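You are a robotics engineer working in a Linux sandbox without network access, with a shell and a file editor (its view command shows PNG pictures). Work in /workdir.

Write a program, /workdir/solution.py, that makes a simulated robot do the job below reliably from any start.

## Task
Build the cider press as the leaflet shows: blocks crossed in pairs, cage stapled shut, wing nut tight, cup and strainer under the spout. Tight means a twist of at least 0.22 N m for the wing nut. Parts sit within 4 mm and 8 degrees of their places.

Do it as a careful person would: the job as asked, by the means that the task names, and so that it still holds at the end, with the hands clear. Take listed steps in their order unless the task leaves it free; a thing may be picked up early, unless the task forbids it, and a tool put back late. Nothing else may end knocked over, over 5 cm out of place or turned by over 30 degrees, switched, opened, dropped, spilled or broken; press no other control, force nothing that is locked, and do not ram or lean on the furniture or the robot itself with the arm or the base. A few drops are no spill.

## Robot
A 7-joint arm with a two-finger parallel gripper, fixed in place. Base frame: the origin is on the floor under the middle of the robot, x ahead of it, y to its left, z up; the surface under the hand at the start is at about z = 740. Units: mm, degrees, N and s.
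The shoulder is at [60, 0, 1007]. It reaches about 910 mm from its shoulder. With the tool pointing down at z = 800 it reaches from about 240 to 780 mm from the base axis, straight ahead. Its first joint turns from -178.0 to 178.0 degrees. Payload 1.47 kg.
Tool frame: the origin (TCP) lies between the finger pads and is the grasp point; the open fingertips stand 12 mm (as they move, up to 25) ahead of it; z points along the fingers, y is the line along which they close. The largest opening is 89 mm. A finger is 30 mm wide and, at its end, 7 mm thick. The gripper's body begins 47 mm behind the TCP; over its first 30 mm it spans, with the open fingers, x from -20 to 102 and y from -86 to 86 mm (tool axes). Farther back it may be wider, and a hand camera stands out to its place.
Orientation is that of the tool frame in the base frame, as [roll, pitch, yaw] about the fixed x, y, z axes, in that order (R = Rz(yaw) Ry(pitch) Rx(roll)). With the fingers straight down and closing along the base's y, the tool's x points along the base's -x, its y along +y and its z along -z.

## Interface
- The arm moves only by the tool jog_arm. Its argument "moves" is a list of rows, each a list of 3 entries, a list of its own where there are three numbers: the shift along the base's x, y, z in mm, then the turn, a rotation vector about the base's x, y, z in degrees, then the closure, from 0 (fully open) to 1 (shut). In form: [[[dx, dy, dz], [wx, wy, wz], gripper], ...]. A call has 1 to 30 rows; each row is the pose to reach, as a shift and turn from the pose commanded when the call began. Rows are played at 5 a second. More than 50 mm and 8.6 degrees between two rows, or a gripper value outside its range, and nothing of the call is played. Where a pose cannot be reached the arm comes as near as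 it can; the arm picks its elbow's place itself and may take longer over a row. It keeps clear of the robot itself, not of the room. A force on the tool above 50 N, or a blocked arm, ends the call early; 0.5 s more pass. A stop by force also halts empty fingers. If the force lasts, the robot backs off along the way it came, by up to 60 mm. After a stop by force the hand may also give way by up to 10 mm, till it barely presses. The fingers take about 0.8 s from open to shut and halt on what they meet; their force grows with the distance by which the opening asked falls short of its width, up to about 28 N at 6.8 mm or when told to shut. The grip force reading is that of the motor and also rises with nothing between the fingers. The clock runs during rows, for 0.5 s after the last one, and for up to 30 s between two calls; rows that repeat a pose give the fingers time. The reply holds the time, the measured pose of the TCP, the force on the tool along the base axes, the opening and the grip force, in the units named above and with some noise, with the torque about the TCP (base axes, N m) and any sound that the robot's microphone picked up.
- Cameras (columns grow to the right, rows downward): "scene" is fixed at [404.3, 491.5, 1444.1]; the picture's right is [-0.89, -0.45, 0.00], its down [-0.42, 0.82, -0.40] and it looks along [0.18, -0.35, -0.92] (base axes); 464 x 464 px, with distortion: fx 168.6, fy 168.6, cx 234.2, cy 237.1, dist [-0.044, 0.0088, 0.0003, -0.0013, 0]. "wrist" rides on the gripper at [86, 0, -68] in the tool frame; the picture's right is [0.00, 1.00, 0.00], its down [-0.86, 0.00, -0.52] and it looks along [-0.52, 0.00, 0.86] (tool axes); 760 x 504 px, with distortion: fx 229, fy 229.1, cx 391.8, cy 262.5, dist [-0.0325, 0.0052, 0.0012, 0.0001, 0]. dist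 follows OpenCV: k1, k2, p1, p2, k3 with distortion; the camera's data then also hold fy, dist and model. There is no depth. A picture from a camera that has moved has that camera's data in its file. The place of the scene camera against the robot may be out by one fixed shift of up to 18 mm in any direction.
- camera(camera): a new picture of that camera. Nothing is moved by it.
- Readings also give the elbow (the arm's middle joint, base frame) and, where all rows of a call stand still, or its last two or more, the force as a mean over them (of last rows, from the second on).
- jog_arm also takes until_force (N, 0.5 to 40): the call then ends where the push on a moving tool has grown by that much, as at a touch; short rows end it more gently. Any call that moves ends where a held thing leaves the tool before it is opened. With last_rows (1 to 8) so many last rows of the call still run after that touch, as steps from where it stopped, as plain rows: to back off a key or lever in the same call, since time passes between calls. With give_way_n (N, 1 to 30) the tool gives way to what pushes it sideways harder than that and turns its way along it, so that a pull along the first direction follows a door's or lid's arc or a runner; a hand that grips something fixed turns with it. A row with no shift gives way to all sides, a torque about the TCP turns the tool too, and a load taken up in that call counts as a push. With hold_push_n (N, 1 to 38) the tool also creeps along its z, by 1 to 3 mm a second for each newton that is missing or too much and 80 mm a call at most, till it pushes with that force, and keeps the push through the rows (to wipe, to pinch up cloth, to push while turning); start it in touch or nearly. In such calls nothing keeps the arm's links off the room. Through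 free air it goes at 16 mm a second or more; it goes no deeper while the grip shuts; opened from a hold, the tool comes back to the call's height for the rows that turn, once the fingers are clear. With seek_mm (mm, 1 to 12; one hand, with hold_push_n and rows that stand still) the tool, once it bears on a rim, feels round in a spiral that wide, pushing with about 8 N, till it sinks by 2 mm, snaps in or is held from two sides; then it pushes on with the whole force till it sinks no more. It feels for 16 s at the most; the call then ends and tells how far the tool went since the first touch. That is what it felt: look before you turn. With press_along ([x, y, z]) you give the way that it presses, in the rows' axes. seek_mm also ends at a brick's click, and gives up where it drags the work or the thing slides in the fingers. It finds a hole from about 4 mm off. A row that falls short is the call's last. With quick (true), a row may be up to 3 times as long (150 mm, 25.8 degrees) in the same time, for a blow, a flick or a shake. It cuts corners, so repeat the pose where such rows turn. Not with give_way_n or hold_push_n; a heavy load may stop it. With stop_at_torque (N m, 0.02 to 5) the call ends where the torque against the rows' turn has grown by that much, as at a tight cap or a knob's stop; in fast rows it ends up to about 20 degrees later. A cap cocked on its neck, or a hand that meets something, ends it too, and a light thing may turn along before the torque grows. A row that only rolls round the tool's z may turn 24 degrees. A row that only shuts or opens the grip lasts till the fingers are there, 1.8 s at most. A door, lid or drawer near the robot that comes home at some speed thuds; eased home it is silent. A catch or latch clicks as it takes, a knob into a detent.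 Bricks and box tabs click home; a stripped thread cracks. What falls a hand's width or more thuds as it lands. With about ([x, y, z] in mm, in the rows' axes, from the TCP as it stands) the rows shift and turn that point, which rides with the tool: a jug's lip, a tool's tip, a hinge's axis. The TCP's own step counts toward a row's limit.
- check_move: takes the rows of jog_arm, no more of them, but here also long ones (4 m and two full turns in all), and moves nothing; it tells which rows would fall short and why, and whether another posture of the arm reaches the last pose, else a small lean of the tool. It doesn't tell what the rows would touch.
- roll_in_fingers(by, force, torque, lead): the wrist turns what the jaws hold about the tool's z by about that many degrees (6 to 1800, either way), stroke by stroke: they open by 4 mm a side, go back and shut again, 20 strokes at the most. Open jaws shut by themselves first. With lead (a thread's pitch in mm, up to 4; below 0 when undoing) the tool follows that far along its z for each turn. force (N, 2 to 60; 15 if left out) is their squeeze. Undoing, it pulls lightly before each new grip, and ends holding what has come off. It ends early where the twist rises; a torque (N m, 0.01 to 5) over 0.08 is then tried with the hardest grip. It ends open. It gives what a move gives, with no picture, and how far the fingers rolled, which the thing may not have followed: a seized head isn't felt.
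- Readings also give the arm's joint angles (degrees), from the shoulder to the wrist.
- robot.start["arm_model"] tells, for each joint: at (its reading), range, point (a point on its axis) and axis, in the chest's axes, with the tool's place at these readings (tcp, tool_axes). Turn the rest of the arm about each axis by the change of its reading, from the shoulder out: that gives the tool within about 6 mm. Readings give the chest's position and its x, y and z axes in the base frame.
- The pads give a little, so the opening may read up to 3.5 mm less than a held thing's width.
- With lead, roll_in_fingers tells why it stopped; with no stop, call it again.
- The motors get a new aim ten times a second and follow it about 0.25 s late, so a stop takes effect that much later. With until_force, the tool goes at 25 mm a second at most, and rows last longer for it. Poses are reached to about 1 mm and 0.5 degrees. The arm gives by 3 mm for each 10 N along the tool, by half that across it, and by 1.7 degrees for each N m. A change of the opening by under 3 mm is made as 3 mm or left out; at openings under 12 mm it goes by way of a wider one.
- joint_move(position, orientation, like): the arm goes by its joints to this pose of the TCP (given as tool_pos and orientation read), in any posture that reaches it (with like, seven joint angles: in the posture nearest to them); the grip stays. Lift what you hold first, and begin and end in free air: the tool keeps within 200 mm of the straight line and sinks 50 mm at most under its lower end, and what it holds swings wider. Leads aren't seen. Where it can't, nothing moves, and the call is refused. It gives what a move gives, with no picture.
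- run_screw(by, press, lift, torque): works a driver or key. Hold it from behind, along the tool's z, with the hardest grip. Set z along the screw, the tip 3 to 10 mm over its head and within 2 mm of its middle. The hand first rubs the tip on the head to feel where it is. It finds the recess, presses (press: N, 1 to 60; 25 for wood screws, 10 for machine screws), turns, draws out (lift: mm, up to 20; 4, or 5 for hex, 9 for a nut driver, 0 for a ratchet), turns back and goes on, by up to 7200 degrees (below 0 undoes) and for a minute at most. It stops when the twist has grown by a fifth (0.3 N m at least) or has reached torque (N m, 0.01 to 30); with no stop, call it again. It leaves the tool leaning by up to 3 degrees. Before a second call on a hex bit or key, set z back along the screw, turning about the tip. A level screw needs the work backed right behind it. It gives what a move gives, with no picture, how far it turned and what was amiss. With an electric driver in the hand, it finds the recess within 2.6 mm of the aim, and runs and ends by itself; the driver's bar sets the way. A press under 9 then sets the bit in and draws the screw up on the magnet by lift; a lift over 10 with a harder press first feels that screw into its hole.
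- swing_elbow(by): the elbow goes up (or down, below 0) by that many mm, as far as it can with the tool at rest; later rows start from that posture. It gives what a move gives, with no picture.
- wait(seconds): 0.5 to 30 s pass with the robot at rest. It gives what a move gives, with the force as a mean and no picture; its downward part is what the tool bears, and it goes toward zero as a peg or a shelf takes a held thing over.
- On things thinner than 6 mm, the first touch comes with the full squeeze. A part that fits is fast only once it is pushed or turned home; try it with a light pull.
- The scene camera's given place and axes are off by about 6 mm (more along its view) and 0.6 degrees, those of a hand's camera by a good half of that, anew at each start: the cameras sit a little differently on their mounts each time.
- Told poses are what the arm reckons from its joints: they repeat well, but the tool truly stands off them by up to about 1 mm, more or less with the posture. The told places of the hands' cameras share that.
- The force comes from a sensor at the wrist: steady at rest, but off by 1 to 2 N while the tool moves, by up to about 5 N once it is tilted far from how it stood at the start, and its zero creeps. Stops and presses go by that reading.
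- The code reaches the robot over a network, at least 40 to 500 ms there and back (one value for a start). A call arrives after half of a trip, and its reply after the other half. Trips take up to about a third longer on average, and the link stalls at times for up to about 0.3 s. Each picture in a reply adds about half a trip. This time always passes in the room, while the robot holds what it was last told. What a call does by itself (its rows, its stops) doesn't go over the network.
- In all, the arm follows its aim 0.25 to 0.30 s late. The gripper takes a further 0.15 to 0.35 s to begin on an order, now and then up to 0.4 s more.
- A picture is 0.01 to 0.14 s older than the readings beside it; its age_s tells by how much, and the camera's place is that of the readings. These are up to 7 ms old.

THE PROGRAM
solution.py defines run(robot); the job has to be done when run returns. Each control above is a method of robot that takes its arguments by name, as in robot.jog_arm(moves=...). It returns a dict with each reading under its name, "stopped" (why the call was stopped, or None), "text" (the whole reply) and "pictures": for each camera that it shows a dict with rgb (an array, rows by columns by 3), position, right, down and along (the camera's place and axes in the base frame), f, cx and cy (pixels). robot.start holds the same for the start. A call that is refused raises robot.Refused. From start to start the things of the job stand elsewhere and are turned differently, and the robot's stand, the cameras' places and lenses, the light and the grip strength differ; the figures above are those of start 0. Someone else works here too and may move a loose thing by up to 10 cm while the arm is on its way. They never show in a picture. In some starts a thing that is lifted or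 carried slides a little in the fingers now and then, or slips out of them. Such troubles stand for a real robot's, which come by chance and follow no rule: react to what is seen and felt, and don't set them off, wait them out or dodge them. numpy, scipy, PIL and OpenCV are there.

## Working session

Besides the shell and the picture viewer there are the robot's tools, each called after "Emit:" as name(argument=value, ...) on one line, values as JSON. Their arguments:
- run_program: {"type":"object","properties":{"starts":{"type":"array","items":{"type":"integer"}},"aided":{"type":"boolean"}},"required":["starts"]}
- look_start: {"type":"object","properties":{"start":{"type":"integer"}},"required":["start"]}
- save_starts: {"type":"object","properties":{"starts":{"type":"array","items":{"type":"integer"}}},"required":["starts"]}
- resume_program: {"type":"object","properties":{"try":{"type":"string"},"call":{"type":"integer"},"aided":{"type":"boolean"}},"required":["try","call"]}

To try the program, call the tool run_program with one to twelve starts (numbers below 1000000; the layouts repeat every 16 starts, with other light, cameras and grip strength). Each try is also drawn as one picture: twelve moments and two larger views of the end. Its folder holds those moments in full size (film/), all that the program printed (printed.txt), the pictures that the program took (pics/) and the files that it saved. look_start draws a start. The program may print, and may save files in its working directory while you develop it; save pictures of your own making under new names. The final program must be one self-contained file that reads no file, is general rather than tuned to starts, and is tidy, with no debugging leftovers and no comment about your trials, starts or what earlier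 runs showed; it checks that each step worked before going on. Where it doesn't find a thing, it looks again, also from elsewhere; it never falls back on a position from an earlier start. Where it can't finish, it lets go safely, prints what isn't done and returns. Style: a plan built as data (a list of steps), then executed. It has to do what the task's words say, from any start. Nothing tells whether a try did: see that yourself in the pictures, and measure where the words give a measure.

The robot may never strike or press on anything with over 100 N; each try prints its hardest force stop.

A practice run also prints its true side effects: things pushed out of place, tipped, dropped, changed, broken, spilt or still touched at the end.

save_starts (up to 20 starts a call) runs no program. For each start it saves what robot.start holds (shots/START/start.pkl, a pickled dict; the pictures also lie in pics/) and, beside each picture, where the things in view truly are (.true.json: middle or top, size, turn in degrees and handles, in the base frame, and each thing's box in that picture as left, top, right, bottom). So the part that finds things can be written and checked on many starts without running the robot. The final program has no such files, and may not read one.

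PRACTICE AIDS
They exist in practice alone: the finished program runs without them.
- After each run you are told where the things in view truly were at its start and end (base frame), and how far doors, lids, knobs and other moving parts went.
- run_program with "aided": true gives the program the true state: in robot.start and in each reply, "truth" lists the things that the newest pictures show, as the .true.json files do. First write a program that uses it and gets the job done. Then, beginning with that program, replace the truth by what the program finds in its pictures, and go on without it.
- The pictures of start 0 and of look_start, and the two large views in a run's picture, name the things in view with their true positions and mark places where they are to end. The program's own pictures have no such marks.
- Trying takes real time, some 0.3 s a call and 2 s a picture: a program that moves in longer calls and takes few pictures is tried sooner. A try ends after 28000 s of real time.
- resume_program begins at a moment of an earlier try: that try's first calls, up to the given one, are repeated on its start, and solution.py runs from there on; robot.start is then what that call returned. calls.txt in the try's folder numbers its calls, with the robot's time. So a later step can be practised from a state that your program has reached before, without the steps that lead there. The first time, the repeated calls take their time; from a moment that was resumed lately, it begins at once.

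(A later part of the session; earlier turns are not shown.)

```bash
cd /workdir && cat dev/util.py dev/t_held.py dev/staple_cases.py dev/crops.py dev/t_plan.py dev/par.sh dev/t_12.py
```

```text
import sys, pickle, json, glob, time, os
import numpy as np, cv2
def load_src(upto=None):
    g = {}
    src = ''.join(open(f).read() for f in sorted(glob.glob('/workdir/src/[0-9]*.py')))
    open('/tmp/sol_mod.py', 'w').write(src)
    sys.path.insert(0, '/tmp')
    import importlib
    return importlib.import_module('sol_mod')
def sheet(ims, cols, out='/workdir/view/a.png'):
    h = max(i.shape[0] for i in ims); w = max(i.shape[1] for i in ims)
    ims = [cv2.copyMakeBorder(np.ascontiguousarray(i), 0, h-i.shape[0], 0, w-i.shape[1], 0) for i in ims]
    while len(ims) % cols: ims.append(np.zeros_like(ims[0]))
    cv2.imwrite(out, np.vstack([np.hstack(ims[i:i+cols]) for i in range(0, len(ims), cols)]))
class FakeRobot:
    def __init__(s, start): s.start = start
def truth(s):
    out = {}
    for f in glob.glob('/workdir/shots/%d/pics/000_*.true.json' % s):
        for t in json.load(open(f))['things']: out[(t['name'], tuple(t['centre']))] = t
    return list(out.values())
def draw(S, view, things, scale=1, col=(0,255,0), others=()):
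    im=cv2.resize(view.rgb[...,::-1],None,fx=scale,fy=scale,interpolation=cv2.INTER_CUBIC)
    for shape,pose in things:
        p,_=S.visible_edges(shape,pose,view,others)
        for u in (view.project(S.apply(pose,p))+0.5)*scale-0.5: cv2.circle(im,tuple(int(round(a)) for a in u),0 if scale<3 else 1,col,-1)
    return im
def survey_views(S, s):
    d=pickle.load(open(f'/workdir/runs/008_start{s}/survey.pkl','rb'))
    arm=S.Arm(FakeRobot(d['start'])); views=[arm.view_of(p) for p in d['pics']]
    f=f'/tmp/cal_{s}.pkl'
    if not os.path.exists(f):
        K=S.KINDS['press']
        ch=S.Chart(S.shift(450,0,740),(300,450),views[:1],[])
        pose=next(ch.matches(K.shape,360,np.eye(4)))[0]
        pose,m,sup=S.calibrate(K.shape,pose,views[6:]); pickle.dump((pose,m),open(f,'wb'))
    pose,m=pickle.load(open(f,'rb'))
    for v in views: v.mount=m
    arm.mount=m
    return arm,views,pose
def run_state(run, n=10**6):
    fs=[f for f in sorted(glob.glob(f'/workdir/runs/{run}/state[0-9]*.pkl'))]
    return pickle.load(open([f for f in fs if int(f[-7:-4])<=n and int(f[-7:-4])>0][-1] if n>=int(fs[1][-7:-4]) else fs[1],'rb'))
def run_view(S, run, n, gap=88.8):
    """the wrist picture of call n of a run"""
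    calls=[int(l.split()[0]) for l in open(f'/workdir/runs/{run}/calls.txt') if 'camera' in l]
    refused=[int(l[1:l.index(']')]) for l in open(f'/workdir/runs/{run}/log.txt') if 'REFUSED' in l]
    total=sum(1 for _ in open(f'/workdir/runs/{run}/calls.txt'))
    pics=sorted(glob.glob(f'/workdir/runs/{run}/pics/*_wrist.png'),key=lambda f:int(os.path.basename(f).split('_')[0]))[1:]
    f=pics[calls.index(n-sum(r<n for r in refused))]
    p=json.load(open(f[:-3]+'json')); p['rgb']=cv2.imread(f)[...,::-1]
    st=run_state(run,n)
    return S.View(p,S.told_camera(p)@S.inverse(st['told']),st['mount'],gap)
def run_scene(S, run, n=10**6, st=None):
    st=st or run_state(run,n); K={k.name:k for k in S.KINDS}; sc=S.Scene()
    sc.things=[S.Thing(K[t[0]],t[1],t[2],t[3]) for t in st['things'] if t[0] in K]
    return sc
import sys; sys.path.insert(0,'/workdir/dev')
from util import *
S=load_src(); np.set_printoptions(precision=1,suppress=True,linewidth=160)
K={k.name:k for k in S.KINDS}
cases=[c for c in pickle.load(open('/workdir/dev/cases014.pkl','rb')) if c['held'] and c['gap'] and (sys.argv[1]=='all' and c['kind']!='staple' or c['kind']==sys.argv[1])]
def lean(p): return -np.degrees(np.arcsin(p[2,0]))
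res={}; ims=[]
for c in cases[int(sys.argv[2])::2]:
    k=K[c['kind']]; v0=run_view(S,c['run'],c['look'],57)
    # the grip: the one whose lean and place agree best with the look before it
    if k is S.STAPLE and c['pos'][2]>750: th=S.shift(*(c['pos']+c['d']))@S.turn(z=c['yaw'])@S.inverse(S.turn(x=90))
    else: th=S.shift(*(c['pos']+c['d']))@S.turn(z=c['yaw'])
    best=None
    for a in S.angles_of(k.period):
      for g in k.grips:
        if abs(g.width-c['gap'])>3: continue
        for way in S.ways_to_grip(th@S.turn(z=a),g,()):
            d,r=S.apart(way[0],v0.tool)
            if not k.period: r=abs(lean(way[0])-lean(v0.tool)); d=abs(way[0][2,3]-v0.tool[2,3])
            elif c['pos'][2]>750 and k is S.STAPLE: d=np.linalg.norm((way[0]-v0.tool)[:2,3])
            if best is None or d+r<best[0]: best=(d+r,g)
    if best is None or best[0]>12: continue
    g=best[1]
    for n in c['held'][:3]:
        v=run_view(S,c['run'],n,c['gap']); guess=v.tool@S.inverse(g.pose); sc=run_scene(S,c['run'],n)
        p,slid=S.locate_held(k.shape,guess,g.point,v,[t.body for t in sc.things if t.built])
        d=v.tool[:3,:3].T@(S.apply(p,g.point)-S.apply(guess,g.point)); r=v.tool[:3,:3].T@S.between(guess,p)[1]
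        if not slid: res.setdefault((k.name,round(lean(v.tool)/12)*12),[]).append(np.r_[d,r])
        if slid or np.linalg.norm(d)>2.5 or np.linalg.norm(r)>3 or S.DBG[0]<0.5 or S.DBG[1]>S.DBG[0]+0.13:
            print(c['run'][4:],n,k.name,round(lean(v.tool)),d,r,'SLID' if slid else '','%.2f %.2f'%tuple(S.DBG))
            im=draw(S,v,[(k.shape,p)],3); u=(v.project(S.apply(p,g.point))*3).astype(int); R=180 if k is S.STAPLE else 360
            im=cv2.resize(im[max(u[1]-R,0):u[1]+R,max(u[0]-R,0):u[0]+R],(400,400),interpolation=cv2.INTER_AREA); cv2.putText(im,'%s %d %s'%(c['run'][4:],n,slid),(4,16),0,0.5,(0,0,255),2); ims.append(im)
for k,v in sorted(res.items()): print(k,len(v),np.mean(v,0),np.std(v,0))
if ims: sheet(ims[:12],4,'/workdir/view/h%s.png'%sys.argv[2])
import sys,re; sys.path.insert(0,'/workdir/dev')
from util import *
S=load_src(); np.set_printoptions(precision=1,suppress=True,linewidth=160)
def lean(p): return -np.degrees(np.arcsin(p[2,0]))
cases=[]
for s in (0,1,2,3,4,5,6,8,9,11,15):
    run=f'014_start{s}'; cur=None
    for l in open(f'/workdir/runs/{run}/log.txt'):
        m=re.search(r'\[(\d+)\]  take (.*?) \[(.*?)\] (\S+) lean (\S+) -> (\S+)',l)
        if m: cur=dict(run=run,n=int(m[1]),kind=m[2],pos=np.array(m[3].split(),float),yaw=float(m[4]),lean=float(m[5]),held=[],look=None,gap=None); cases.append(cur)
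        m=re.search(r'\[(\d+)\] +locate (HELD)? +(.*?) \[(.*?)\] \[(.*?)\] sup (\S+)',l)
        if m and cur and m[3]==cur['kind']:
            if m[2]: cur['held'].append(int(m[1]))
            elif cur['look'] is None: cur['look']=int(m[1]); cur['d']=np.array(m[4].split(),float); cur['r']=np.array(m[5].split(),float)
        m=re.search(r'  gap (\S+) of (\S+)',l)
        if m: cur['gap']=float(m[1])
pickle.dump(cases,open('/workdir/dev/cases014.pkl','wb')); print(len(cases),sum(c['kind']=='staple' for c in cases))
# usage: crops.py dir n1 n2 ... : crops round the green overlay of f<n>_*.jpg
import sys,glob,cv2,numpy as np
sys.path.insert(0,'/workdir/dev'); from util import sheet
ims=[]; d=None; R=150
for a in sys.argv[1:]:
    if a.startswith('R'): R=int(a[1:]); continue
    if '_start' in a: d=a; continue
    n,_,pat=a.partition(':')
    for f in sorted(glob.glob(f'/workdir/runs/{d}/f{int(n):03d}_*{pat}*.jpg'))[:1 if not pat else 3]:
        im=cv2.imread(f); i=im.astype(int); m=(i[...,1]-i[...,0]>110)&(i[...,1]-i[...,2]>110)
        y,x=np.nonzero(m); cy,cx=(int(np.median(y)),int(np.median(x))) if len(y) else (im.shape[0]//2,im.shape[1]//2)
        cy=min(max(cy,R),im.shape[0]-R); cx=min(max(cx,R),im.shape[1]-R)
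        c=cv2.resize(im[cy-R:cy+R,cx-R:cx+R],(400,400),interpolation=cv2.INTER_CUBIC); cv2.putText(c,d[4:]+' '+f.split('/')[-1][1:-4],(4,16),0,0.5,(0,0,255),2); ims.append(c)
sheet(ims,min(4,len(ims)))
import sys; sys.path.insert(0,'/workdir/dev')
from util import *
from scipy.spatial import ConvexHull
S=load_src(); np.set_printoptions(precision=0,suppress=True,linewidth=160)
K={k.name:k for k in S.KINDS}
def lean(p): return np.degrees(np.arcsin(p[2,0]))*-1
for s in map(int,sys.argv[1:]):
    arm,views,press=survey_views(S,s)
    sc=S.Scene(); sc.things=[S.Thing(K[n],p,built=n in('press','leaflet')) for n,p in pickle.load(open(f'/tmp/scene_{s}.pkl','rb'))]
    for t in sc.things: t.pose[2,3]=740+t.kind.rests[0][2,3]
    press[2,3]=740
    sc.outline=ConvexHull(np.vstack([S.apply(t.pose,t.kind.shape.corners)[:,:2] for t in sc.things])).equations
    pl=S.Planner(arm.joints,sc,arm.robot.start['pictures']['scene']['position']); out=[]; T=time.time()
    def go(th,places,name):
        for _ in range(3):
            tr=pl.transfer(th,places)
            if not tr:
                out.append(name+':NONE')
                if os.environ.get('DBG'):
                    take,least=pl.takes(th,th.pose,th.kind.grips); put,pleast=pl.puts(th,places[0],th.kind.grips)
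                    print(s,name,th.pose[:3,3],S.yaw_of(th.pose),'spots',pl.free_spots(th))
                    print(' '.join('[%d/%d %.0f %.0f|%.0f %.0f]'%(S.yaw_of(g.pose),lean(g.pose),least[g],take(g).cost,pleast[g],put(g).cost) for g in th.kind.grips[:16]))
                return False
            out.append('%s%s:%.0f(%.0f%s)'%(name,'' if tr.place in places else '*',tr.cost,lean(tr.take.way[-1]),',%d'%tr.grip.skew if tr.grip.skew else ''))
            th.pose=tr.place.pose(tr.put.angle); th.way_out=tuple(o+tr.place.drop*S.UP for o in tr.place.offsets()) if tr.place.supports else ()
            if tr.place in places: return True
    for st in S.PLAN:
        if st.action!="install": continue
        loose=sorted([t for t in sc.of(st.kind) if not t.built],key=lambda t:abs(np.hypot(t.middle[0]-60,t.middle[1])-480))
        if not loose: out.append(st.name+' missing'); continue
        th=loose[0]; nm=st.name.replace('half-moon board ','moon').replace('cage half ','cage').replace(' ','')[:7]
        if st.kind is S.STAPLE:
            r=sc.of(S.REST)[0]
            go(th,[S.Place([r],lambda x=x:r.pose@S.shift(x,0,S.REST_TOP)@S.turn(z=90),180,((0,0,23),),14,S.LYING,58) for x in(24,-24)],'rest')
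        pc=S.Place([],lambda:press@st.pose,st.period,st.approach,lying=S.LYING if st.kind is S.STAPLE else np.eye(4),most_lean=15 if st.kind is S.NUT else 90)
        if not go(th,[pc],nm): th.pose=pc.pose(0)
        th.built=True
    print(s,'%.0fs'%(time.time()-T),' '.join(out),flush=True)
#!/bin/bash
export OMP_NUM_THREADS=1 OPENBLAS_NUM_THREADS=1
(python3 $1 0 1 2 3 4 5 > /tmp/o1.txt 2>&1 & sleep 1; python3 $1 7 9 10 12 13 14 > /tmp/o2.txt 2>&1; wait); cat /tmp/o1.txt /tmp/o2.txt
exec(open('/workdir/dev/t_plan.py').read().replace("                return False\n","                global TH; TH=th; raise SystemExit\n").replace('for s in map','def main():\n global sc,pl,arm,press\n for s in map').replace('\n    ','\n     ').split('def lean')[0])
def lean(p): return np.degrees(np.arcsin(p[2,0]))*-1
s=12
arm,views,press=survey_views(S,s)
sc=S.Scene(); sc.things=[S.Thing(K[n],p,built=n in('press','leaflet')) for n,p in pickle.load(open(f'/tmp/scene_{s}.pkl','rb'))]
for t in sc.things: t.pose[2,3]=740+t.kind.rests[0][2,3]
press[2,3]=740; sc.draw_outline()
for t in sc.things: print(t.kind.name,t.pose[:2,3],round(S.yaw_of(t.pose)),end='; ')
pl=S.Planner(arm.joints,sc,arm.robot.start['pictures']['scene']['position'])
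for st in S.PLAN[1:12]:
    th=[t for t in sc.of(st.kind) if not t.built][0]; th.pose=press@st.pose; th.built=True
th=max(sc.of(S.STAPLE),key=lambda t:t.pose[1,3]); print('\n',S.apply(S.inverse(press),th.middle))
bodies=sc.bodies(th)
for g in S.STAPLE.grips:
  for way in S.ways_to_grip(th.pose,g,()):
    q,ok=arm.joints.solve([way[-1]])
    if ok[0]:
        hc=[pl.hand_cost(p,g.opening,bodies) for p in way]; ac=pl.arm_cost(q,bodies)
        if hc[-1]<np.inf: print(round(S.yaw_of(g.pose)),round(lean(g.pose)),g.skew,g.width,q[0],np.array(hc),round(ac,1),pl.complete(S.Visit(way,0,0),q[0],th,g,g.opening).cost)
print(pl.free_spots(th))
```

```bash
cd /workdir && ls runs/014_start0 | head -20; ls runs/014_start0/film; grep -n "staple" runs/014_start*/printed.txt | cut -c1-150 | head -80
```

```text
calls.txt
f034_drain_disc.jpg
f040_held_drain_disc.jpg
f042_held_drain_disc.jpg
f048_drain_disc.jpg
f055_half-moon_board.jpg
f061_held_half-moon_board.jpg
f063_held_half-moon_board.jpg
f068_half-moon_board.jpg
f075_half-moon_board.jpg
f081_held_half-moon_board.jpg
f083_held_half-moon_board.jpg
f088_half-moon_board.jpg
f095_block.jpg
f101_held_block.jpg
f103_held_block.jpg
f108_block.jpg
f115_block.jpg
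f121_held_block.jpg
f123_held_block.jpg
00_0s.png
01_40s.png
02_103s.png
03_130s.png
04_186s.png
05_259s.png
06_359s.png
07_498s.png
08_687s.png
09_806s.png
10_946s.png
11_1071s.png
runs/014_start0/printed.txt:1:staple 2: the staple has slid too far in the fingers
runs/014_start1/printed.txt:1:staple 1: the staple doesn't go into its place
runs/014_start1/printed.txt:2:staple 1: the staple has slid too far in the fingers
runs/014_start1/printed.txt:3:staple 1: the staple has slid too far in the fingers
runs/014_start1/printed.txt:4:staple 1: the staple has slid too far in the fingers
runs/014_start1/printed.txt:5:not done: staple 1, staple 2, pressure plate, washer, wing nut, wing nut tight, cup, strainer
runs/014_start11/printed.txt:1:staple 1: the staple is off its place
runs/014_start11/printed.txt:2:staple 1: the grip on the staple failed
runs/014_start11/printed.txt:3:staple 1: the staple has slid too far in the fingers
runs/014_start11/printed.txt:4:staple 1: the staple has slid too far in the fingers
runs/014_start11/printed.txt:5:staple 1: the staple has slid too far in the fingers
runs/014_start11/printed.txt:6:not done: staple 1, staple 2, pressure plate, washer, wing nut, wing nut tight, cup, strainer
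runs/014_start15/printed.txt:2:staple 2: it slipped out of the fingers
runs/014_start2/printed.txt:3:staple 1: the staple has slid too far in the fingers
runs/014_start2/printed.txt:4:staple 1: the staple has slid too far in the fingers
runs/014_start2/printed.txt:5:staple 1: the staple isn't where it was seen
runs/014_start2/printed.txt:6:staple 1: the staple isn't where it was seen
runs/014_start2/printed.txt:7:staple 1: the staple has slid too far in the fingers
runs/014_start2/printed.txt:8:staple 1: the staple has slid too far in the fingers
runs/014_start2/printed.txt:9:the staple has slid too far in the fingers
runs/014_start2/printed.txt:10:not done: staple 1, staple 2, pressure plate, washer, wing nut, wing nut tight, cup, strainer
runs/014_start3/printed.txt:1:staple 2: it slipped out of the fingers
runs/014_start3/printed.txt:2:staple 2: the staple has slid too far in the fingers
runs/014_start3/printed.txt:3:staple 2: it slipped out of the fingers
runs/014_start3/printed.txt:4:staple 2: the arm was held up on its way down
runs/014_start3/printed.txt:5:staple 2: the arm was held up on its way down
runs/014_start3/printed.txt:6:staple 2: the arm was held up on its way down
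runs/014_start3/printed.txt:7:staple 2: the arm was held up on its way down
runs/014_start3/printed.txt:8:staple 2: the arm was held up on its way down
runs/014_start3/printed.txt:9:not done: staple 2, pressure plate, washer, wing nut, wing nut tight, cup, strainer
runs/014_start4/printed.txt:3:staple 2: the staple has slid too far in the fingers
runs/014_start5/printed.txt:2:staple 1: the staple isn't where it was seen
runs/014_start5/printed.txt:3:staple 1: the staple isn't where it was seen
runs/014_start5/printed.txt:4:staple 1: the staple doesn't go into its place
runs/014_start5/printed.txt:5:the staple isn't where it was put
runs/014_start5/printed.txt:6:staple 1: the grip on the staple failed
runs/014_start5/printed.txt:7:staple 1: the grip on the staple failed
runs/014_start5/printed.txt:8:staple 1: the grip on the staple failed
runs/014_start5/printed.txt:9:staple 1: there is no safe grip on the staple
runs/014_start5/printed.txt:10:staple 1: the staple isn't where it was seen
runs/014_start5/printed.txt:11:not done: staple 1, staple 2, pressure plate, washer, wing nut, wing nut tight, cup, strainer
runs/014_start6/printed.txt:1:staple 1: the staple has slid too far in the fingers
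runs/014_start6/printed.txt:2:staple 1: the staple isn't where it was seen
runs/014_start6/printed.txt:3:staple 1: the staple has slid too far in the fingers
runs/014_start6/printed.txt:4:staple 2: the staple rest has been moved
runs/014_start6/printed.txt:5:staple 2: the staple has slid too far in the fingers
runs/014_start6/printed.txt:6:staple 2: the staple isn't where it was seen
runs/014_start6/printed.txt:7:staple 2: the staple isn't where it was seen
runs/014_start6/printed.txt:8:staple 2: the staple has slid too far in the fingers
runs/014_start6/printed.txt:9:staple 2: the staple doesn't go into its place
runs/014_start6/printed.txt:10:staple 2: the staple doesn't go into its place
runs/014_start6/printed.txt:11:not done: staple 2, pressure plate, washer, wing nut, wing nut tight, cup, strainer
runs/014_start7/printed.txt:10:not done: half-moon board 2, block 1, block 2, block 3, block 4, block 5, block 6, cage half 1, cage half 2, staple 1, 
runs/014_start8/printed.txt:3:staple 2: it slipped out of the fingers
runs/014_start8/printed.txt:4:staple 2: it slipped out of the fingers
runs/014_start8/printed.txt:5:staple 2: the staple doesn't go into its place
runs/014_start8/printed.txt:6:the staple isn't where it was put
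runs/014_start8/printed.txt:7:staple 2: the staple isn't where it was seen
runs/014_start8/printed.txt:8:staple 2: there is no safe grip on the staple
runs/014_start8/printed.txt:9:staple 2: the staple has slid too far in the fingers
runs/014_start8/printed.txt:10:the staple isn't where it was put
runs/014_start8/printed.txt:11:not done: staple 2, pressure plate, washer, wing nut, wing nut tight, cup, strainer
runs/014_start9/printed.txt:2:staple 1: it slipped out of the fingers
runs/014_start9/printed.txt:3:staple 1: the staple has slid too far in the fingers
runs/014_start9/printed.txt:4:staple 1: the staple has slid too far in the fingers
runs/014_start9/printed.txt:5:staple 2: the staple has slid too far in the fingers
runs/014_start9/printed.txt:6:the staple isn't where it was put
runs/014_start9/printed.txt:7:staple 2: the staple isn't where it was seen
runs/014_start9/printed.txt:8:staple 2: the staple has slid too far in the fingers
runs/014_start9/printed.txt:9:staple 2: the staple has slid too far in the fingers
runs/014_start9/printed.txt:10:staple 2: there is no safe grip on the staple
runs/014_start9/printed.txt:11:staple 2: there is no safe grip on the staple
runs/014_start9/printed.txt:12:staple 2: there is no safe grip on the staple
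runs/014_start9/printed.txt:13:staple 2: there is no safe grip on the staple
runs/014_start9/printed.txt:14:staple 2: there is no safe grip on the staple
runs/014_start9/printed.txt:15:not done: staple 2, pressure plate, washer, wing nut, wing nut tight, cup, strainer
```

View /workdir/start0/pics/000_wrist.png

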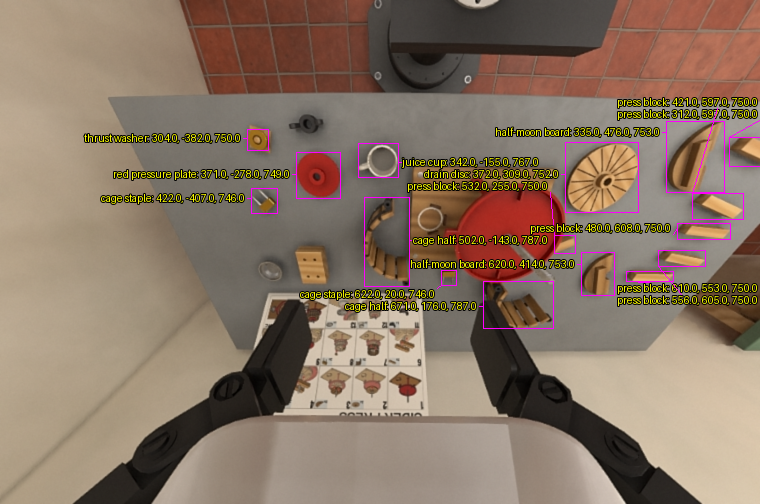

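```bash
cd /workdir && awk '/STEP staple 1/,/STEP pressure/' runs/014_start0/log.txt | cut -c1-170; python3 dev/crops.py 014_start0 $(ls runs/014_start0/f*staple* | sed 's/.*\/f0*\([0-9]*\)_.*/\1/' | uniq | head -12)
```

```text
[249] STEP staple 1 t=460 real=1103
[253]  take staple [ 431.3 -398.5  740. ] 125 lean -50 -> 40 skew 0 cost 8.3 
[257]    locate  staple [-1.  -1.5 -0.1] [-0.  0. -0.] sup 0.48
[258]    jog_arm {'until_force': 8} [ 438.4 -395.2  769.3] F [0.6 1.  0.8] gap 56.8 
[261]   gap 36.0 of 35
[263]    locate HELD staple [-0.2  0.  -0.2] [ 0.3  0.  -0.3] sup 0.85
[265]    locate HELD staple [ 0.3 -0.1 -0.1] [-0.   0.2 -0.1] sup 0.89
[265]    locate  staple rest [-0.7  0.5 -0.3] [ 0.  -0.1 -0.2] sup 0.57
[267]    jog_arm {'until_force': 8} [ 581.3 -320.   802.1] F [ 0.   0.3 -1.1] gap 36.0 
[267]   lowered, short by [-0.6  0.3  0.1] [0.1 0.3 0.2] offset [-1.4 -0.4  0.7]
[270]    locate  staple [ 0.6  0.4 -0.6] [-0.8  0.4  0.3] sup 0.94
[270]    locate  staple rest [ 0.2  0.  -0.1] [ 0.1 -0.1 -0.1] sup 0.72
[271]   placed off [ 1.   0.1 -0.5] [-1.   0.1  0.3]
[271]  take staple [ 609.4 -320.3  780.7] 90 lean 0 -> 0 skew 0 cost 0.7 
[275]    locate  staple [-1.5  0.4 -0.1] [0.8 2.2 0.2] sup 0.79
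[276]    jog_arm {'until_force': 8} [ 609.6 -320.2  798.7] F [0.2 0.1 0.4] gap 57.2 
[279]   gap 36.0 of 35
[281]    locate HELD staple [ 0.1  0.  -1.7] [ 0.2  3.2 -0.2] sup 0.60
[283]    locate HELD staple [-0.4  0.1  0.9] [-0.2  4.2 -0.1] sup 0.72
[285]    jog_arm {'until_force': 8} [560.1  91.2 956.7] F [0.5 0.2 0. ] gap 36.0 
[285]   lowered, short by [-0.2 -0.7 -0.3] [0.2 0.3 0.1] offset [-1.1  0.1  0.4]
[288]    locate  staple [-1.6 -0.4 -0.1] [ 0.5 -1.1 -0.5] sup 0.72
[289]   placed off [-0.1  0.1  0.3] [ 0.3 -1.4 -0.6]
[289] STEP staple 2 t=531 real=1236
[293]  take staple [607.8  20.3 739.9] -91 lean 20 -> 20 skew 0 cost 1.0 RELAY
[297]    locate  staple [ 1.1 -0.8 -0.1] [-0.  0.  1.] sup 0.60
[298]    jog_arm {'until_force': 8} [612.5  19.9 769.6] F [1.  0.4 0.2] gap 57.2 
[301]   gap 36.0 of 35
[303]    locate HELD staple [-8.2  0.   7.9] [-0.1  0.1  0.1] sup 0.79
[305]    locate HELD staple [ 0.6  0.  -0.7] [-0.   0.5  0.2] sup 0.76
[307]    jog_arm {'until_force': 8} [321.3 449.8 773.7] F [ 0.5  0.1 -0.3] gap 36.0 
[307]   lowered, short by [-0.3 -0.   0.2] [-0.1  0.   0.1] offset [-1.2  0.   0.3]
[310]    locate  staple [ 3.3  5.8 -0.5] [ 2.5 -2.9 -1.4] sup 0.78
[311]   placed off [ 3.6  5.9 -0.7] [ 2.6 -3.  -1.4]
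[313]  take staple [317.4 445.3 739.3] -31 lean -59 -> 35 skew 0 cost 5.4 
[317]    locate  staple [0.6 0.8 0.1] [ 0.  -0.   0.3] sup 0.66
[318]    jog_arm {'until_force': 8} [312.5 437.1 766.8] F [ 1.7 -0.4 -0.8] gap 57.2 
[321]   gap 36.0 of 35
[323]    locate HELD staple [-2.3 -0.1  6.5] [-0.  12.9 -0.1] sup 0.80
[323] SETBACK in put : the staple has slid too far in the fingers
[325]    locate HELD staple [-0.4  0.3  0.8] [ 0.3 -0.7 -0. ] sup 0.75
[327]    locate HELD staple [ 0.1  0.2 -0.1] [0.1 0.1 0. ] sup 0.94
[329]    jog_arm {'until_force': 8} [505.1 395.6 776.9] F [ 0.3  0.3 -0.5] gap 36.0 
[329]   lowered, short by [-0.8  0.2 -1.1] [ 0.   0.1 -0. ] offset [-1.  -0.1  0.8]
[332]    locate  staple [-1.4  2.7 -1. ] [1.8 1.2 0.7] sup 0.66
[333]   placed off [-0.5  2.5  0.1] [1.8 1.1 0.8]
[335]  take staple [505.2 392.8 740.1] -149 lean -53 -> 35 skew 0 cost 5.5 
[339]    locate  staple [ 0.1 -0.3 -0.2] [-0.  -0.   0.1] sup 0.44
[340]    jog_arm {'until_force': 8} [502.6 399.3 768.4] F [0.  0.2 0. ] gap 57.2 
[343]   gap 36.0 of 35
[345]    locate HELD staple [ 0.4  0.  -0.8] [ 0.3  4.4 -0.2] sup 0.80
[347]    locate HELD staple [ 0.2 -0.1 -0.1] [-0.1  0.2  0.1] sup 0.80
[347]    locate  staple rest [-0.2  0.1  0.2] [-0.  -0.  -0.1] sup 0.94
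[349]    jog_arm {'until_force': 8} [ 581.9 -320.1  801.5] F [ 0.1  0.  -1.1] gap 36.0 
[349]   lowered, short by [-0.7  0.4 -0.1] [-0.1 -0.1  0.2] offset [-1.2 -0.2  0.5]
[352]    locate  staple [ 2.2  1.1 -0.3] [-0.2  0.4  0.2] sup 0.80
[352]    locate  staple rest [ 1.6  0.1 -0.1] [ 0.  -0.  -0.5] sup 0.56
[353]   placed off [ 1.4  0.8 -0.1] [-0.1  0.4  0.5]
[353]  take staple [ 610.8 -319.4  781.1] 90 lean -12 -> -12 skew 0 cost 0.3 
[357]    locate  staple [-0.6 -0.2 -0.1] [-0.2  2.4 -0.6] sup 0.70
[358]    jog_arm {'until_force': 8} [ 598.6 -318.9  802.4] F [0.5 0.2 0. ] gap 57.2 
[361]   gap 36.0 of 35
[363]    locate HELD staple [-0.4  0.1  0.2] [-0.2 -3.1  0.1] sup 0.65
[365]    locate HELD staple [-0.3 -0.   0.4] [ 0.  -0.   0.1] sup 0.59
[367]    jog_arm {'until_force': 8} [359.6  90.1 984.7] F [0.4 0.3 0.1] gap 36.0 stopped in row 5: the force on the tool changed by as much as was asked; the commanded po
[369]    locate HELD staple [-0.   0.  -0.1] [-0.1 -0.4  0. ] sup 0.62
[371]    jog_arm {'until_force': 8} [359.8  90.  983.9] F [-0.3  0.1 -1.1] gap 36.0 stopped in row 5: the force on the tool changed by as much as was asked; the commanded
[373]    locate HELD staple [-0.1  0.1 -0.1] [-0.  -1.1 -0.1] sup 0.60
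[375]    jog_arm {'until_force': 8} [361.5  90.4 984.4] F [-0.1  0.   0.4] gap 36.0 stopped in row 5: the force on the tool changed by as much as was asked; the commanded
[377]    locate HELD staple [ 0.3  0.1 -0.4] [-0.2 -0.3 -0. ] sup 0.56
[379]    jog_arm {'until_force': 8} [358.   90.2 960. ] F [-0.8  0.2  2.7] gap 36.0 
[379]   lowered, short by [-0.6 -0.1 -1.9] [-0.3  0.1 -0.5] offset [-1.1 -0.1  0.4]
[382]    locate  staple [1.  0.2 0.5] [0.1 2.6 0.3] sup 0.91
[383]    jog_arm {'until_force': 8} [361.4  90.3 962. ] F [0.3 0.4 0.1] gap 44.0 
[386]    locate HELD staple [-1.   0.1  1.8] [-0.3 -2.9  0. ] sup 0.74
[388]    jog_arm {'until_force': 8} [360.6  90.6 986.2] F [ 0.  -0.1 -0.1] gap 36.0 stopped in row 5: the force on the tool changed by as much as was asked; the commanded
[390]    locate HELD staple [ 0.1  0.1 -0.2] [ 0.  -0.4 -0. ] sup 0.81
[392]    jog_arm {'until_force': 8} [360.   90.2 985.9] F [-0.5  0.3  0.7] gap 36.0 stopped in row 5: the force on the tool changed by as much as was asked; the commanded
[394]    locate HELD staple [-0.3  0.   0.3] [ 0.  -0.6  0. ] sup 0.74
[396]    jog_arm {'until_force': 8} [361.6  90.8 986. ] F [0.  0.5 0.4] gap 36.0 stopped in row 5: the force on the tool changed by as much as was asked; the commanded po
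[398]    locate HELD staple [-0.4  0.1  0.4] [-0.1 -0.5  0.1] sup 0.54
[400]    jog_arm {'until_force': 8} [357.4  90.8 961.7] F [1.  0.4 0.4] gap 36.0 
[400]   lowered, short by [ 0.5 -0.4 -1. ] [ 0.2 -0.3  0.4] offset [-1.4 -0.1  0.5]
[403]    locate  staple [2.2 0.3 1.2] [0.5 2.8 0.4] sup 0.74
[404]   placed off [-0.1  0.3  2. ] [0.4 3.1 0.2]
[404] STEP pressure plate t=731 real=1659
```

View /workdir/view/a.png

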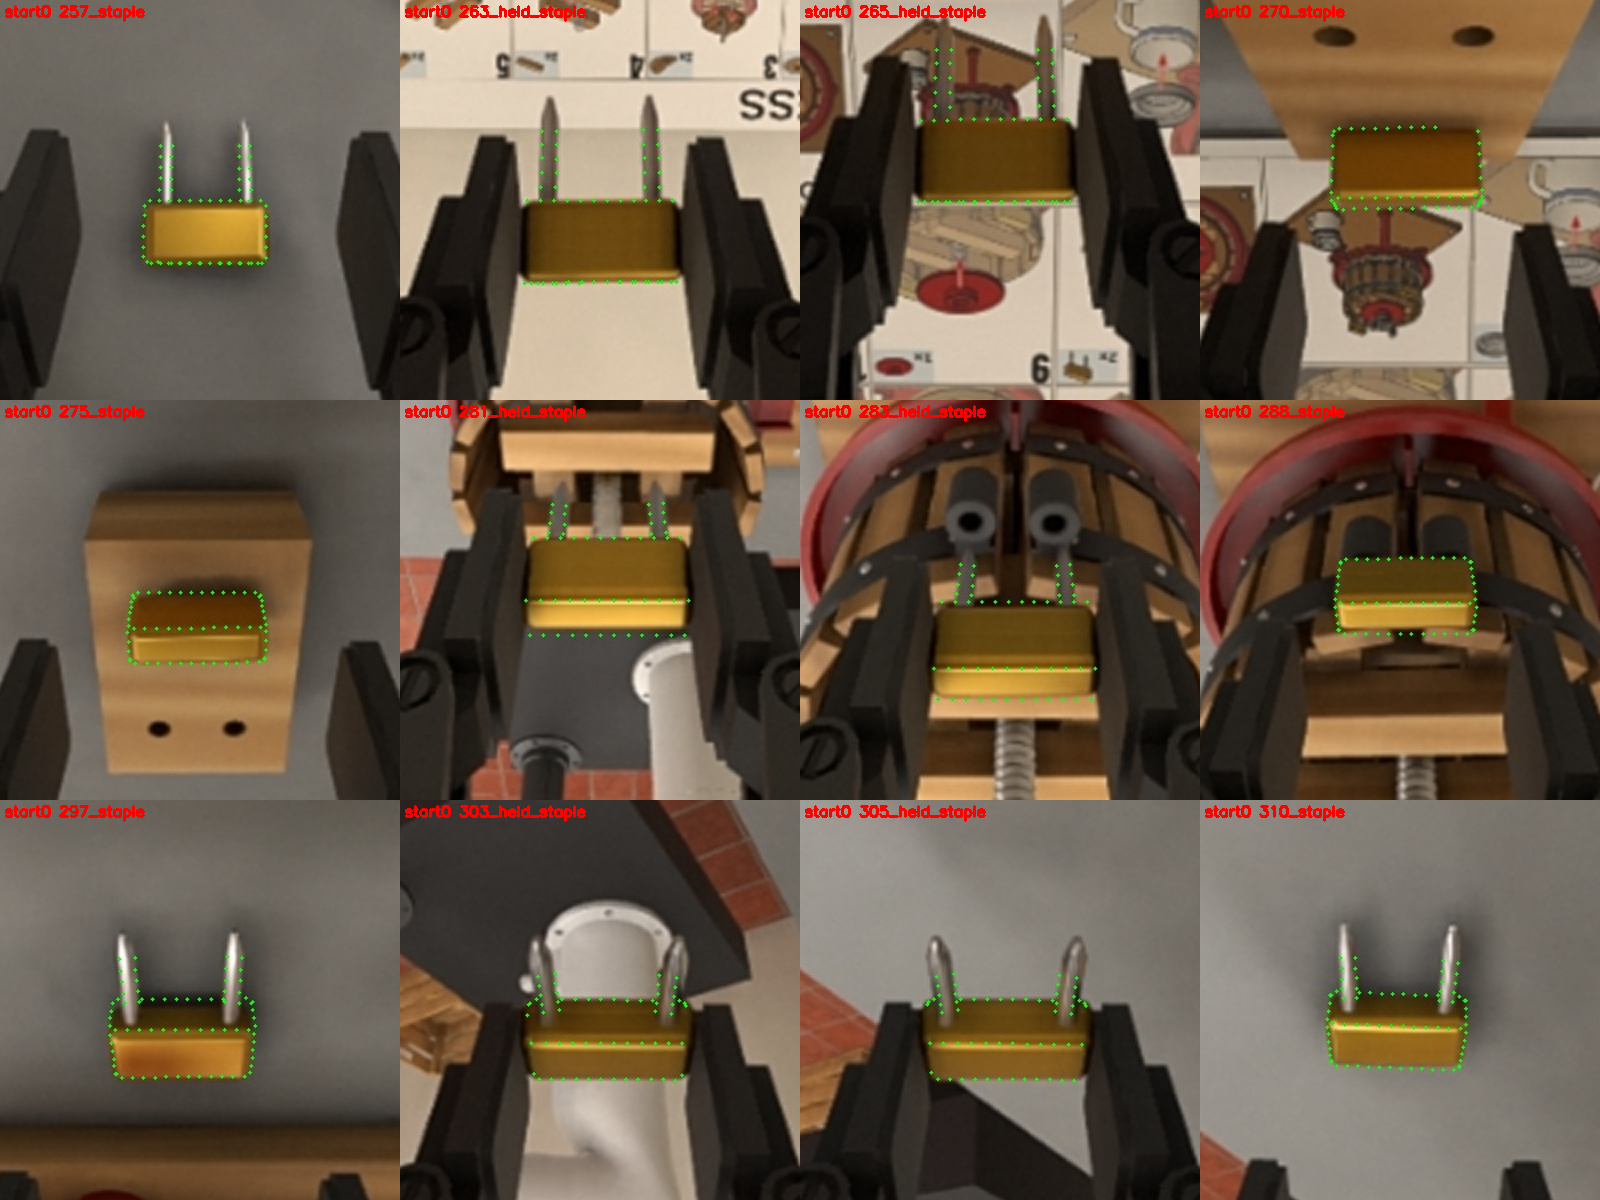

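```bash
cd /workdir && for s in 0 1 2 3 4 5 6 7 8 9 11 15; do grep -B6 -A7 "slipped" runs/014_start$s/log.txt | grep -E "take|slipped|update|leaving|left|thud|gap [0-9.]+ of" | cut -c1-190 | sed "s/^/$s /"; done | head -90; sed -n 28,50p runs/014_start0/calls.txt | cut -c1-200
```

```text
2 [311]    jog_arm  [500.8 393.1 884.4] F [ 0.6 -0.3  0.1] gap 0.0 stopped in row 7: the held thing left the tool; the commanded pose is now the measured one heard: thud
2 [311] SETBACK in put : it slipped out of the fingers
2 [316]  take staple [659.1  45.  740. ] 141 lean -20 -> -20 skew 0 cost 1.2 RELAY
2 [324]   gap 36.0 of 35
3 [352]  take staple [ 432.1 -488.   739.9] 108 lean -50 -> 40 skew 0 cost 6.8 
3 [359]    jog_arm  [ 440.3 -484.8  813.3] F [ 0.5  0.4 -0.2] gap 24.3 stopped in row 4: the held thing left the tool; the commanded pose is now the measured one
3 [359] SETBACK in grasp : it slipped out of the fingers
3 [362]    update ('staple', array([ 440.4, -485.5]), array([ 432.4, -488.5]), False, True)
3 [364]  take staple [ 431.4 -489.   740. ] 109 lean -50 -> 40 skew 0 cost 6.5 
3 [372]   gap 35.8 of 35
3 [411]  take staple [488.4 411.3 738.4] 59 lean -55 -> 35 skew 0 cost 5.7 
3 [419]   gap 35.8 of 35
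3 [420]    joint_move  [ 601.4 -183.8 1072.4] F [-2.3 -6.5  0.5] gap 0.0 the held thing left the tool; the commanded pose is now the measured one heard: thud
3 [420] SETBACK in travel : it slipped out of the fingers
3 [424]    update ('staple', array([ 601.7, -184.6]), array([849.7, -78.8]), np.False_, True)
3 [424]  take staple [849.7 -78.8 740. ] 108 lean -20 -> -20 skew 0 cost 2.3 RELAY
3 [427] SETBACK in take : the arm was held up on its way down
3 [432]  take staple [850.6 -78.4 740. ] 107 lean -20 -> -20 skew 0 cost 2.5 RELAY
3 [435] SETBACK in take : the arm was held up on its way down
4 [51]  take half-moon board [503.9 317.  739.9] -144 lean 12 -> 12 skew 0 cost 2.9 
4 [58]    jog_arm  [461.  319.3 824.2] F [0.5 0.5 0.5] gap 0.0 stopped in row 4: the held thing left the tool; the commanded pose is now the measured one
4 [58] SETBACK in grasp : it slipped out of the fingers
4 [61]    update ('half-moon board', array([460.6, 317.8]), array([503.3, 318.9]), False, True)
4 [61]  take half-moon board [503.3 318.9 740. ] -143 lean 12 -> 12 skew 0 cost 2.9 
4 [69]   gap 19.9 of 19.2
4 [241]  take cage half [696.5 -11.1 739.9] 87 lean 0 -> 0 skew 0 cost 0.0 RELAY
4 [249]    jog_arm  [ 657.8   60.6 1028.3] F [ 0.9  0.2 -0.2] gap 0.0 stopped in row 5: the held thing left the tool; the commanded pose is now the measured one heard: thud
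4 [249] SETBACK in take : it slipped out of the fingers
4 [252]    update ('cage half', array([657.2,  59.1]), array([685.4, -15.9]), False, True)
4 [252]  take cage half [685.4 -15.9 739.9] 85 lean 0 -> 0 skew 0 cost 0.1 RELAY
4 [260]   gap 10.5 of 11.4
8 [91]  take block [307.8 398.6 739.6] 1 lean 12 -> 12 skew 0 cost 1.3 
8 [99]    jog_arm  [338.7 398.5 935.7] F [-0.4  0.4 -0.2] gap 0.0 stopped in row 4: the held thing left the tool; the commanded pose is now the measured one
8 [99] SETBACK in take : it slipped out of the fingers
8 [102]    update ('block', array([339.6, 398.1]), array([308.2, 398.8]), False, True)
8 [102]  take block [308.2 398.8 740. ] 1 lean 12 -> 12 skew 0 cost 1.3 
8 [106] SETBACK in take : the block isn't where it was seen
8 [109]    update ('block', array([308.2, 398.8]), array([321.8, 338.5]), np.False_, True)
8 [109]  take block [321.8 338.5 740. ] -2 lean 12 -> 12 skew 0 cost 1.3 
8 [363]  take staple [502.4 290.8 740.2] 59 lean -59 -> 35 skew 0 cost 4.8 
8 [370]    jog_arm  [512.2 282.3 812.2] F [0.3 0.7 0.7] gap 0.0 stopped in row 4: the held thing left the tool; the commanded pose is now the measured one
8 [370] SETBACK in grasp : it slipped out of the fingers
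8 [375]    update ('staple', array([512.9, 281.7]), array([504.3, 290.5]), False, True)
8 [375]  take staple [504.3 290.5 740. ] 60 lean -55 -> 35 skew 0 cost 4.4 
8 [382]    jog_arm  [509.8 285.6 813.2] F [0.3 0.5 1.2] gap 25.3 stopped in row 4: the held thing left the tool; the commanded pose is now the measured one
8 [382] SETBACK in grasp : it slipped out of the fingers
8 [387]    update ('staple', array([510.7, 285.3]), array([497.5, 291.1]), False, True)
8 [387]  take staple [497.5 291.1 740. ] 56 lean -55 -> 35 skew 0 cost 4.4 
8 [395]   gap 36.0 of 35
9 [71]  take half-moon board [645.7 419.3 740.2] -84 lean -12 -> -12 skew 0 cost 3.0 
9 [79]    jog_arm  [ 570.5  344.7 1026.6] F [ 0.  -0.3  0.1] gap 0.0 stopped in row 7: the held thing left the tool; the commanded pose is now the measured one heard: thud, thud
9 [79] SETBACK in take : it slipped out of the fingers
9 [82]    update ('half-moon board', array([571.7, 344.8]), array([596.9, 415.3]), False, True)
9 [82]  take half-moon board [596.9 415.3 739.9] -70 lean -12 -> -12 skew 0 cost 3.0 
9 [90]   gap 20.1 of 19.2
9 [284]  take staple [ 448.7 -296.5  739.8] 77 lean -50 -> 40 skew 0 cost 6.1 
9 [291]    jog_arm  [ 454.  -297.7  814.1] F [ 0.1  0.  -0.8] gap 0.0 stopped in row 4: the held thing left the tool; the commanded pose is now the measured one
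9 [291] SETBACK in grasp : it slipped out of the fingers
9 [296]    update ('staple', array([ 455.4, -297.3]), array([ 448.8, -296.7]), np.False_, True)
9 [296]  take staple [ 448.8 -296.7  740. ] 76 lean -55 -> 35 skew 0 cost 7.7 
9 [304]   gap 36.0 of 35
9 [512]   gap 36.0 of 35
9 [518]    joint_move  [ 628.5 -251.5 1096.7] F [ 2.5 -0.5  0.1] gap 18.4 the held thing left the tool; the commanded pose is now the measured one heard: thud
9 [518] SETBACK in travel : it slipped out of the fingers
9 [522]    update ('staple', array([ 629.7, -251.6]), array([ 765.3, -185.5]), np.False_, True)
9 [524]    update ('staple', array([ 765.3, -185.5]), array([ 770.6, -184.5]), True, True)
15 [91]  take block [361.7 403.8 739.8] -92 lean 12 -> 12 skew 0 cost 1.7 
15 [99]   gap 21.8 of 21.7
15 [100]    joint_move  [ 425.9  330.3 1081. ] F [ 7.1 -6.3  1.8] gap 0.0 the held thing left the tool; the commanded pose is now the measured one heard: thud
15 [100] SETBACK in travel : it slipped out of the fingers
15 [102]    update ('block', array([425.8, 329.2]), array([386.7, 325.2]), False, True)
15 [102]  take block [386.7 325.2 740. ] 49 lean 12 -> 12 skew 0 cost 1.7 
15 [110]   gap 21.8 of 21.7
15 [328]  take staple [ 471.  -562.   740.1] 63 lean 0 -> 0 skew 0 cost 0.0 RELAY
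15 [336]   gap 35.9 of 35
15 [339]    jog_arm  [504.8 392.  874.5] F [ 0.7 -0.3  1.4] gap 0.0 stopped in row 7: the held thing left the tool; the commanded pose is now the measured one heard: thud
15 [339] SETBACK in put : it slipped out of the fingers
15 [344]    update ('staple', array([505.6, 390.6]), array([510.3, 388.9]), False, True)
15 [344]  take staple [510.3 388.9 740. ] -147 lean -55 -> 35 skew 0 cost 4.2 
15 [352]   gap 35.9 of 35
28 40.5 s camera
29 73.6 s joint_move
30 73.8 s camera
31 76.9 s jog_arm
32 78.9 s joint_move
33 81.6 s jog_arm
34 81.7 s camera
35 85.1 s jog_arm
36 87.0 s jog_arm
37 88.5 s jog_arm
38 90.8 s jog_arm
39 92.6 s joint_move
40 92.8 s camera
41 94.7 s jog_arm
42 94.8 s camera
43 96.6 s jog_arm
44 103.3 s jog_arm
45 104.6 s jog_arm
46 106.1 s jog_arm
47 109.4 s jog_arm
48 109.5 s camera
49 110.8 s jog_arm
50 113.2 s joint_move
```

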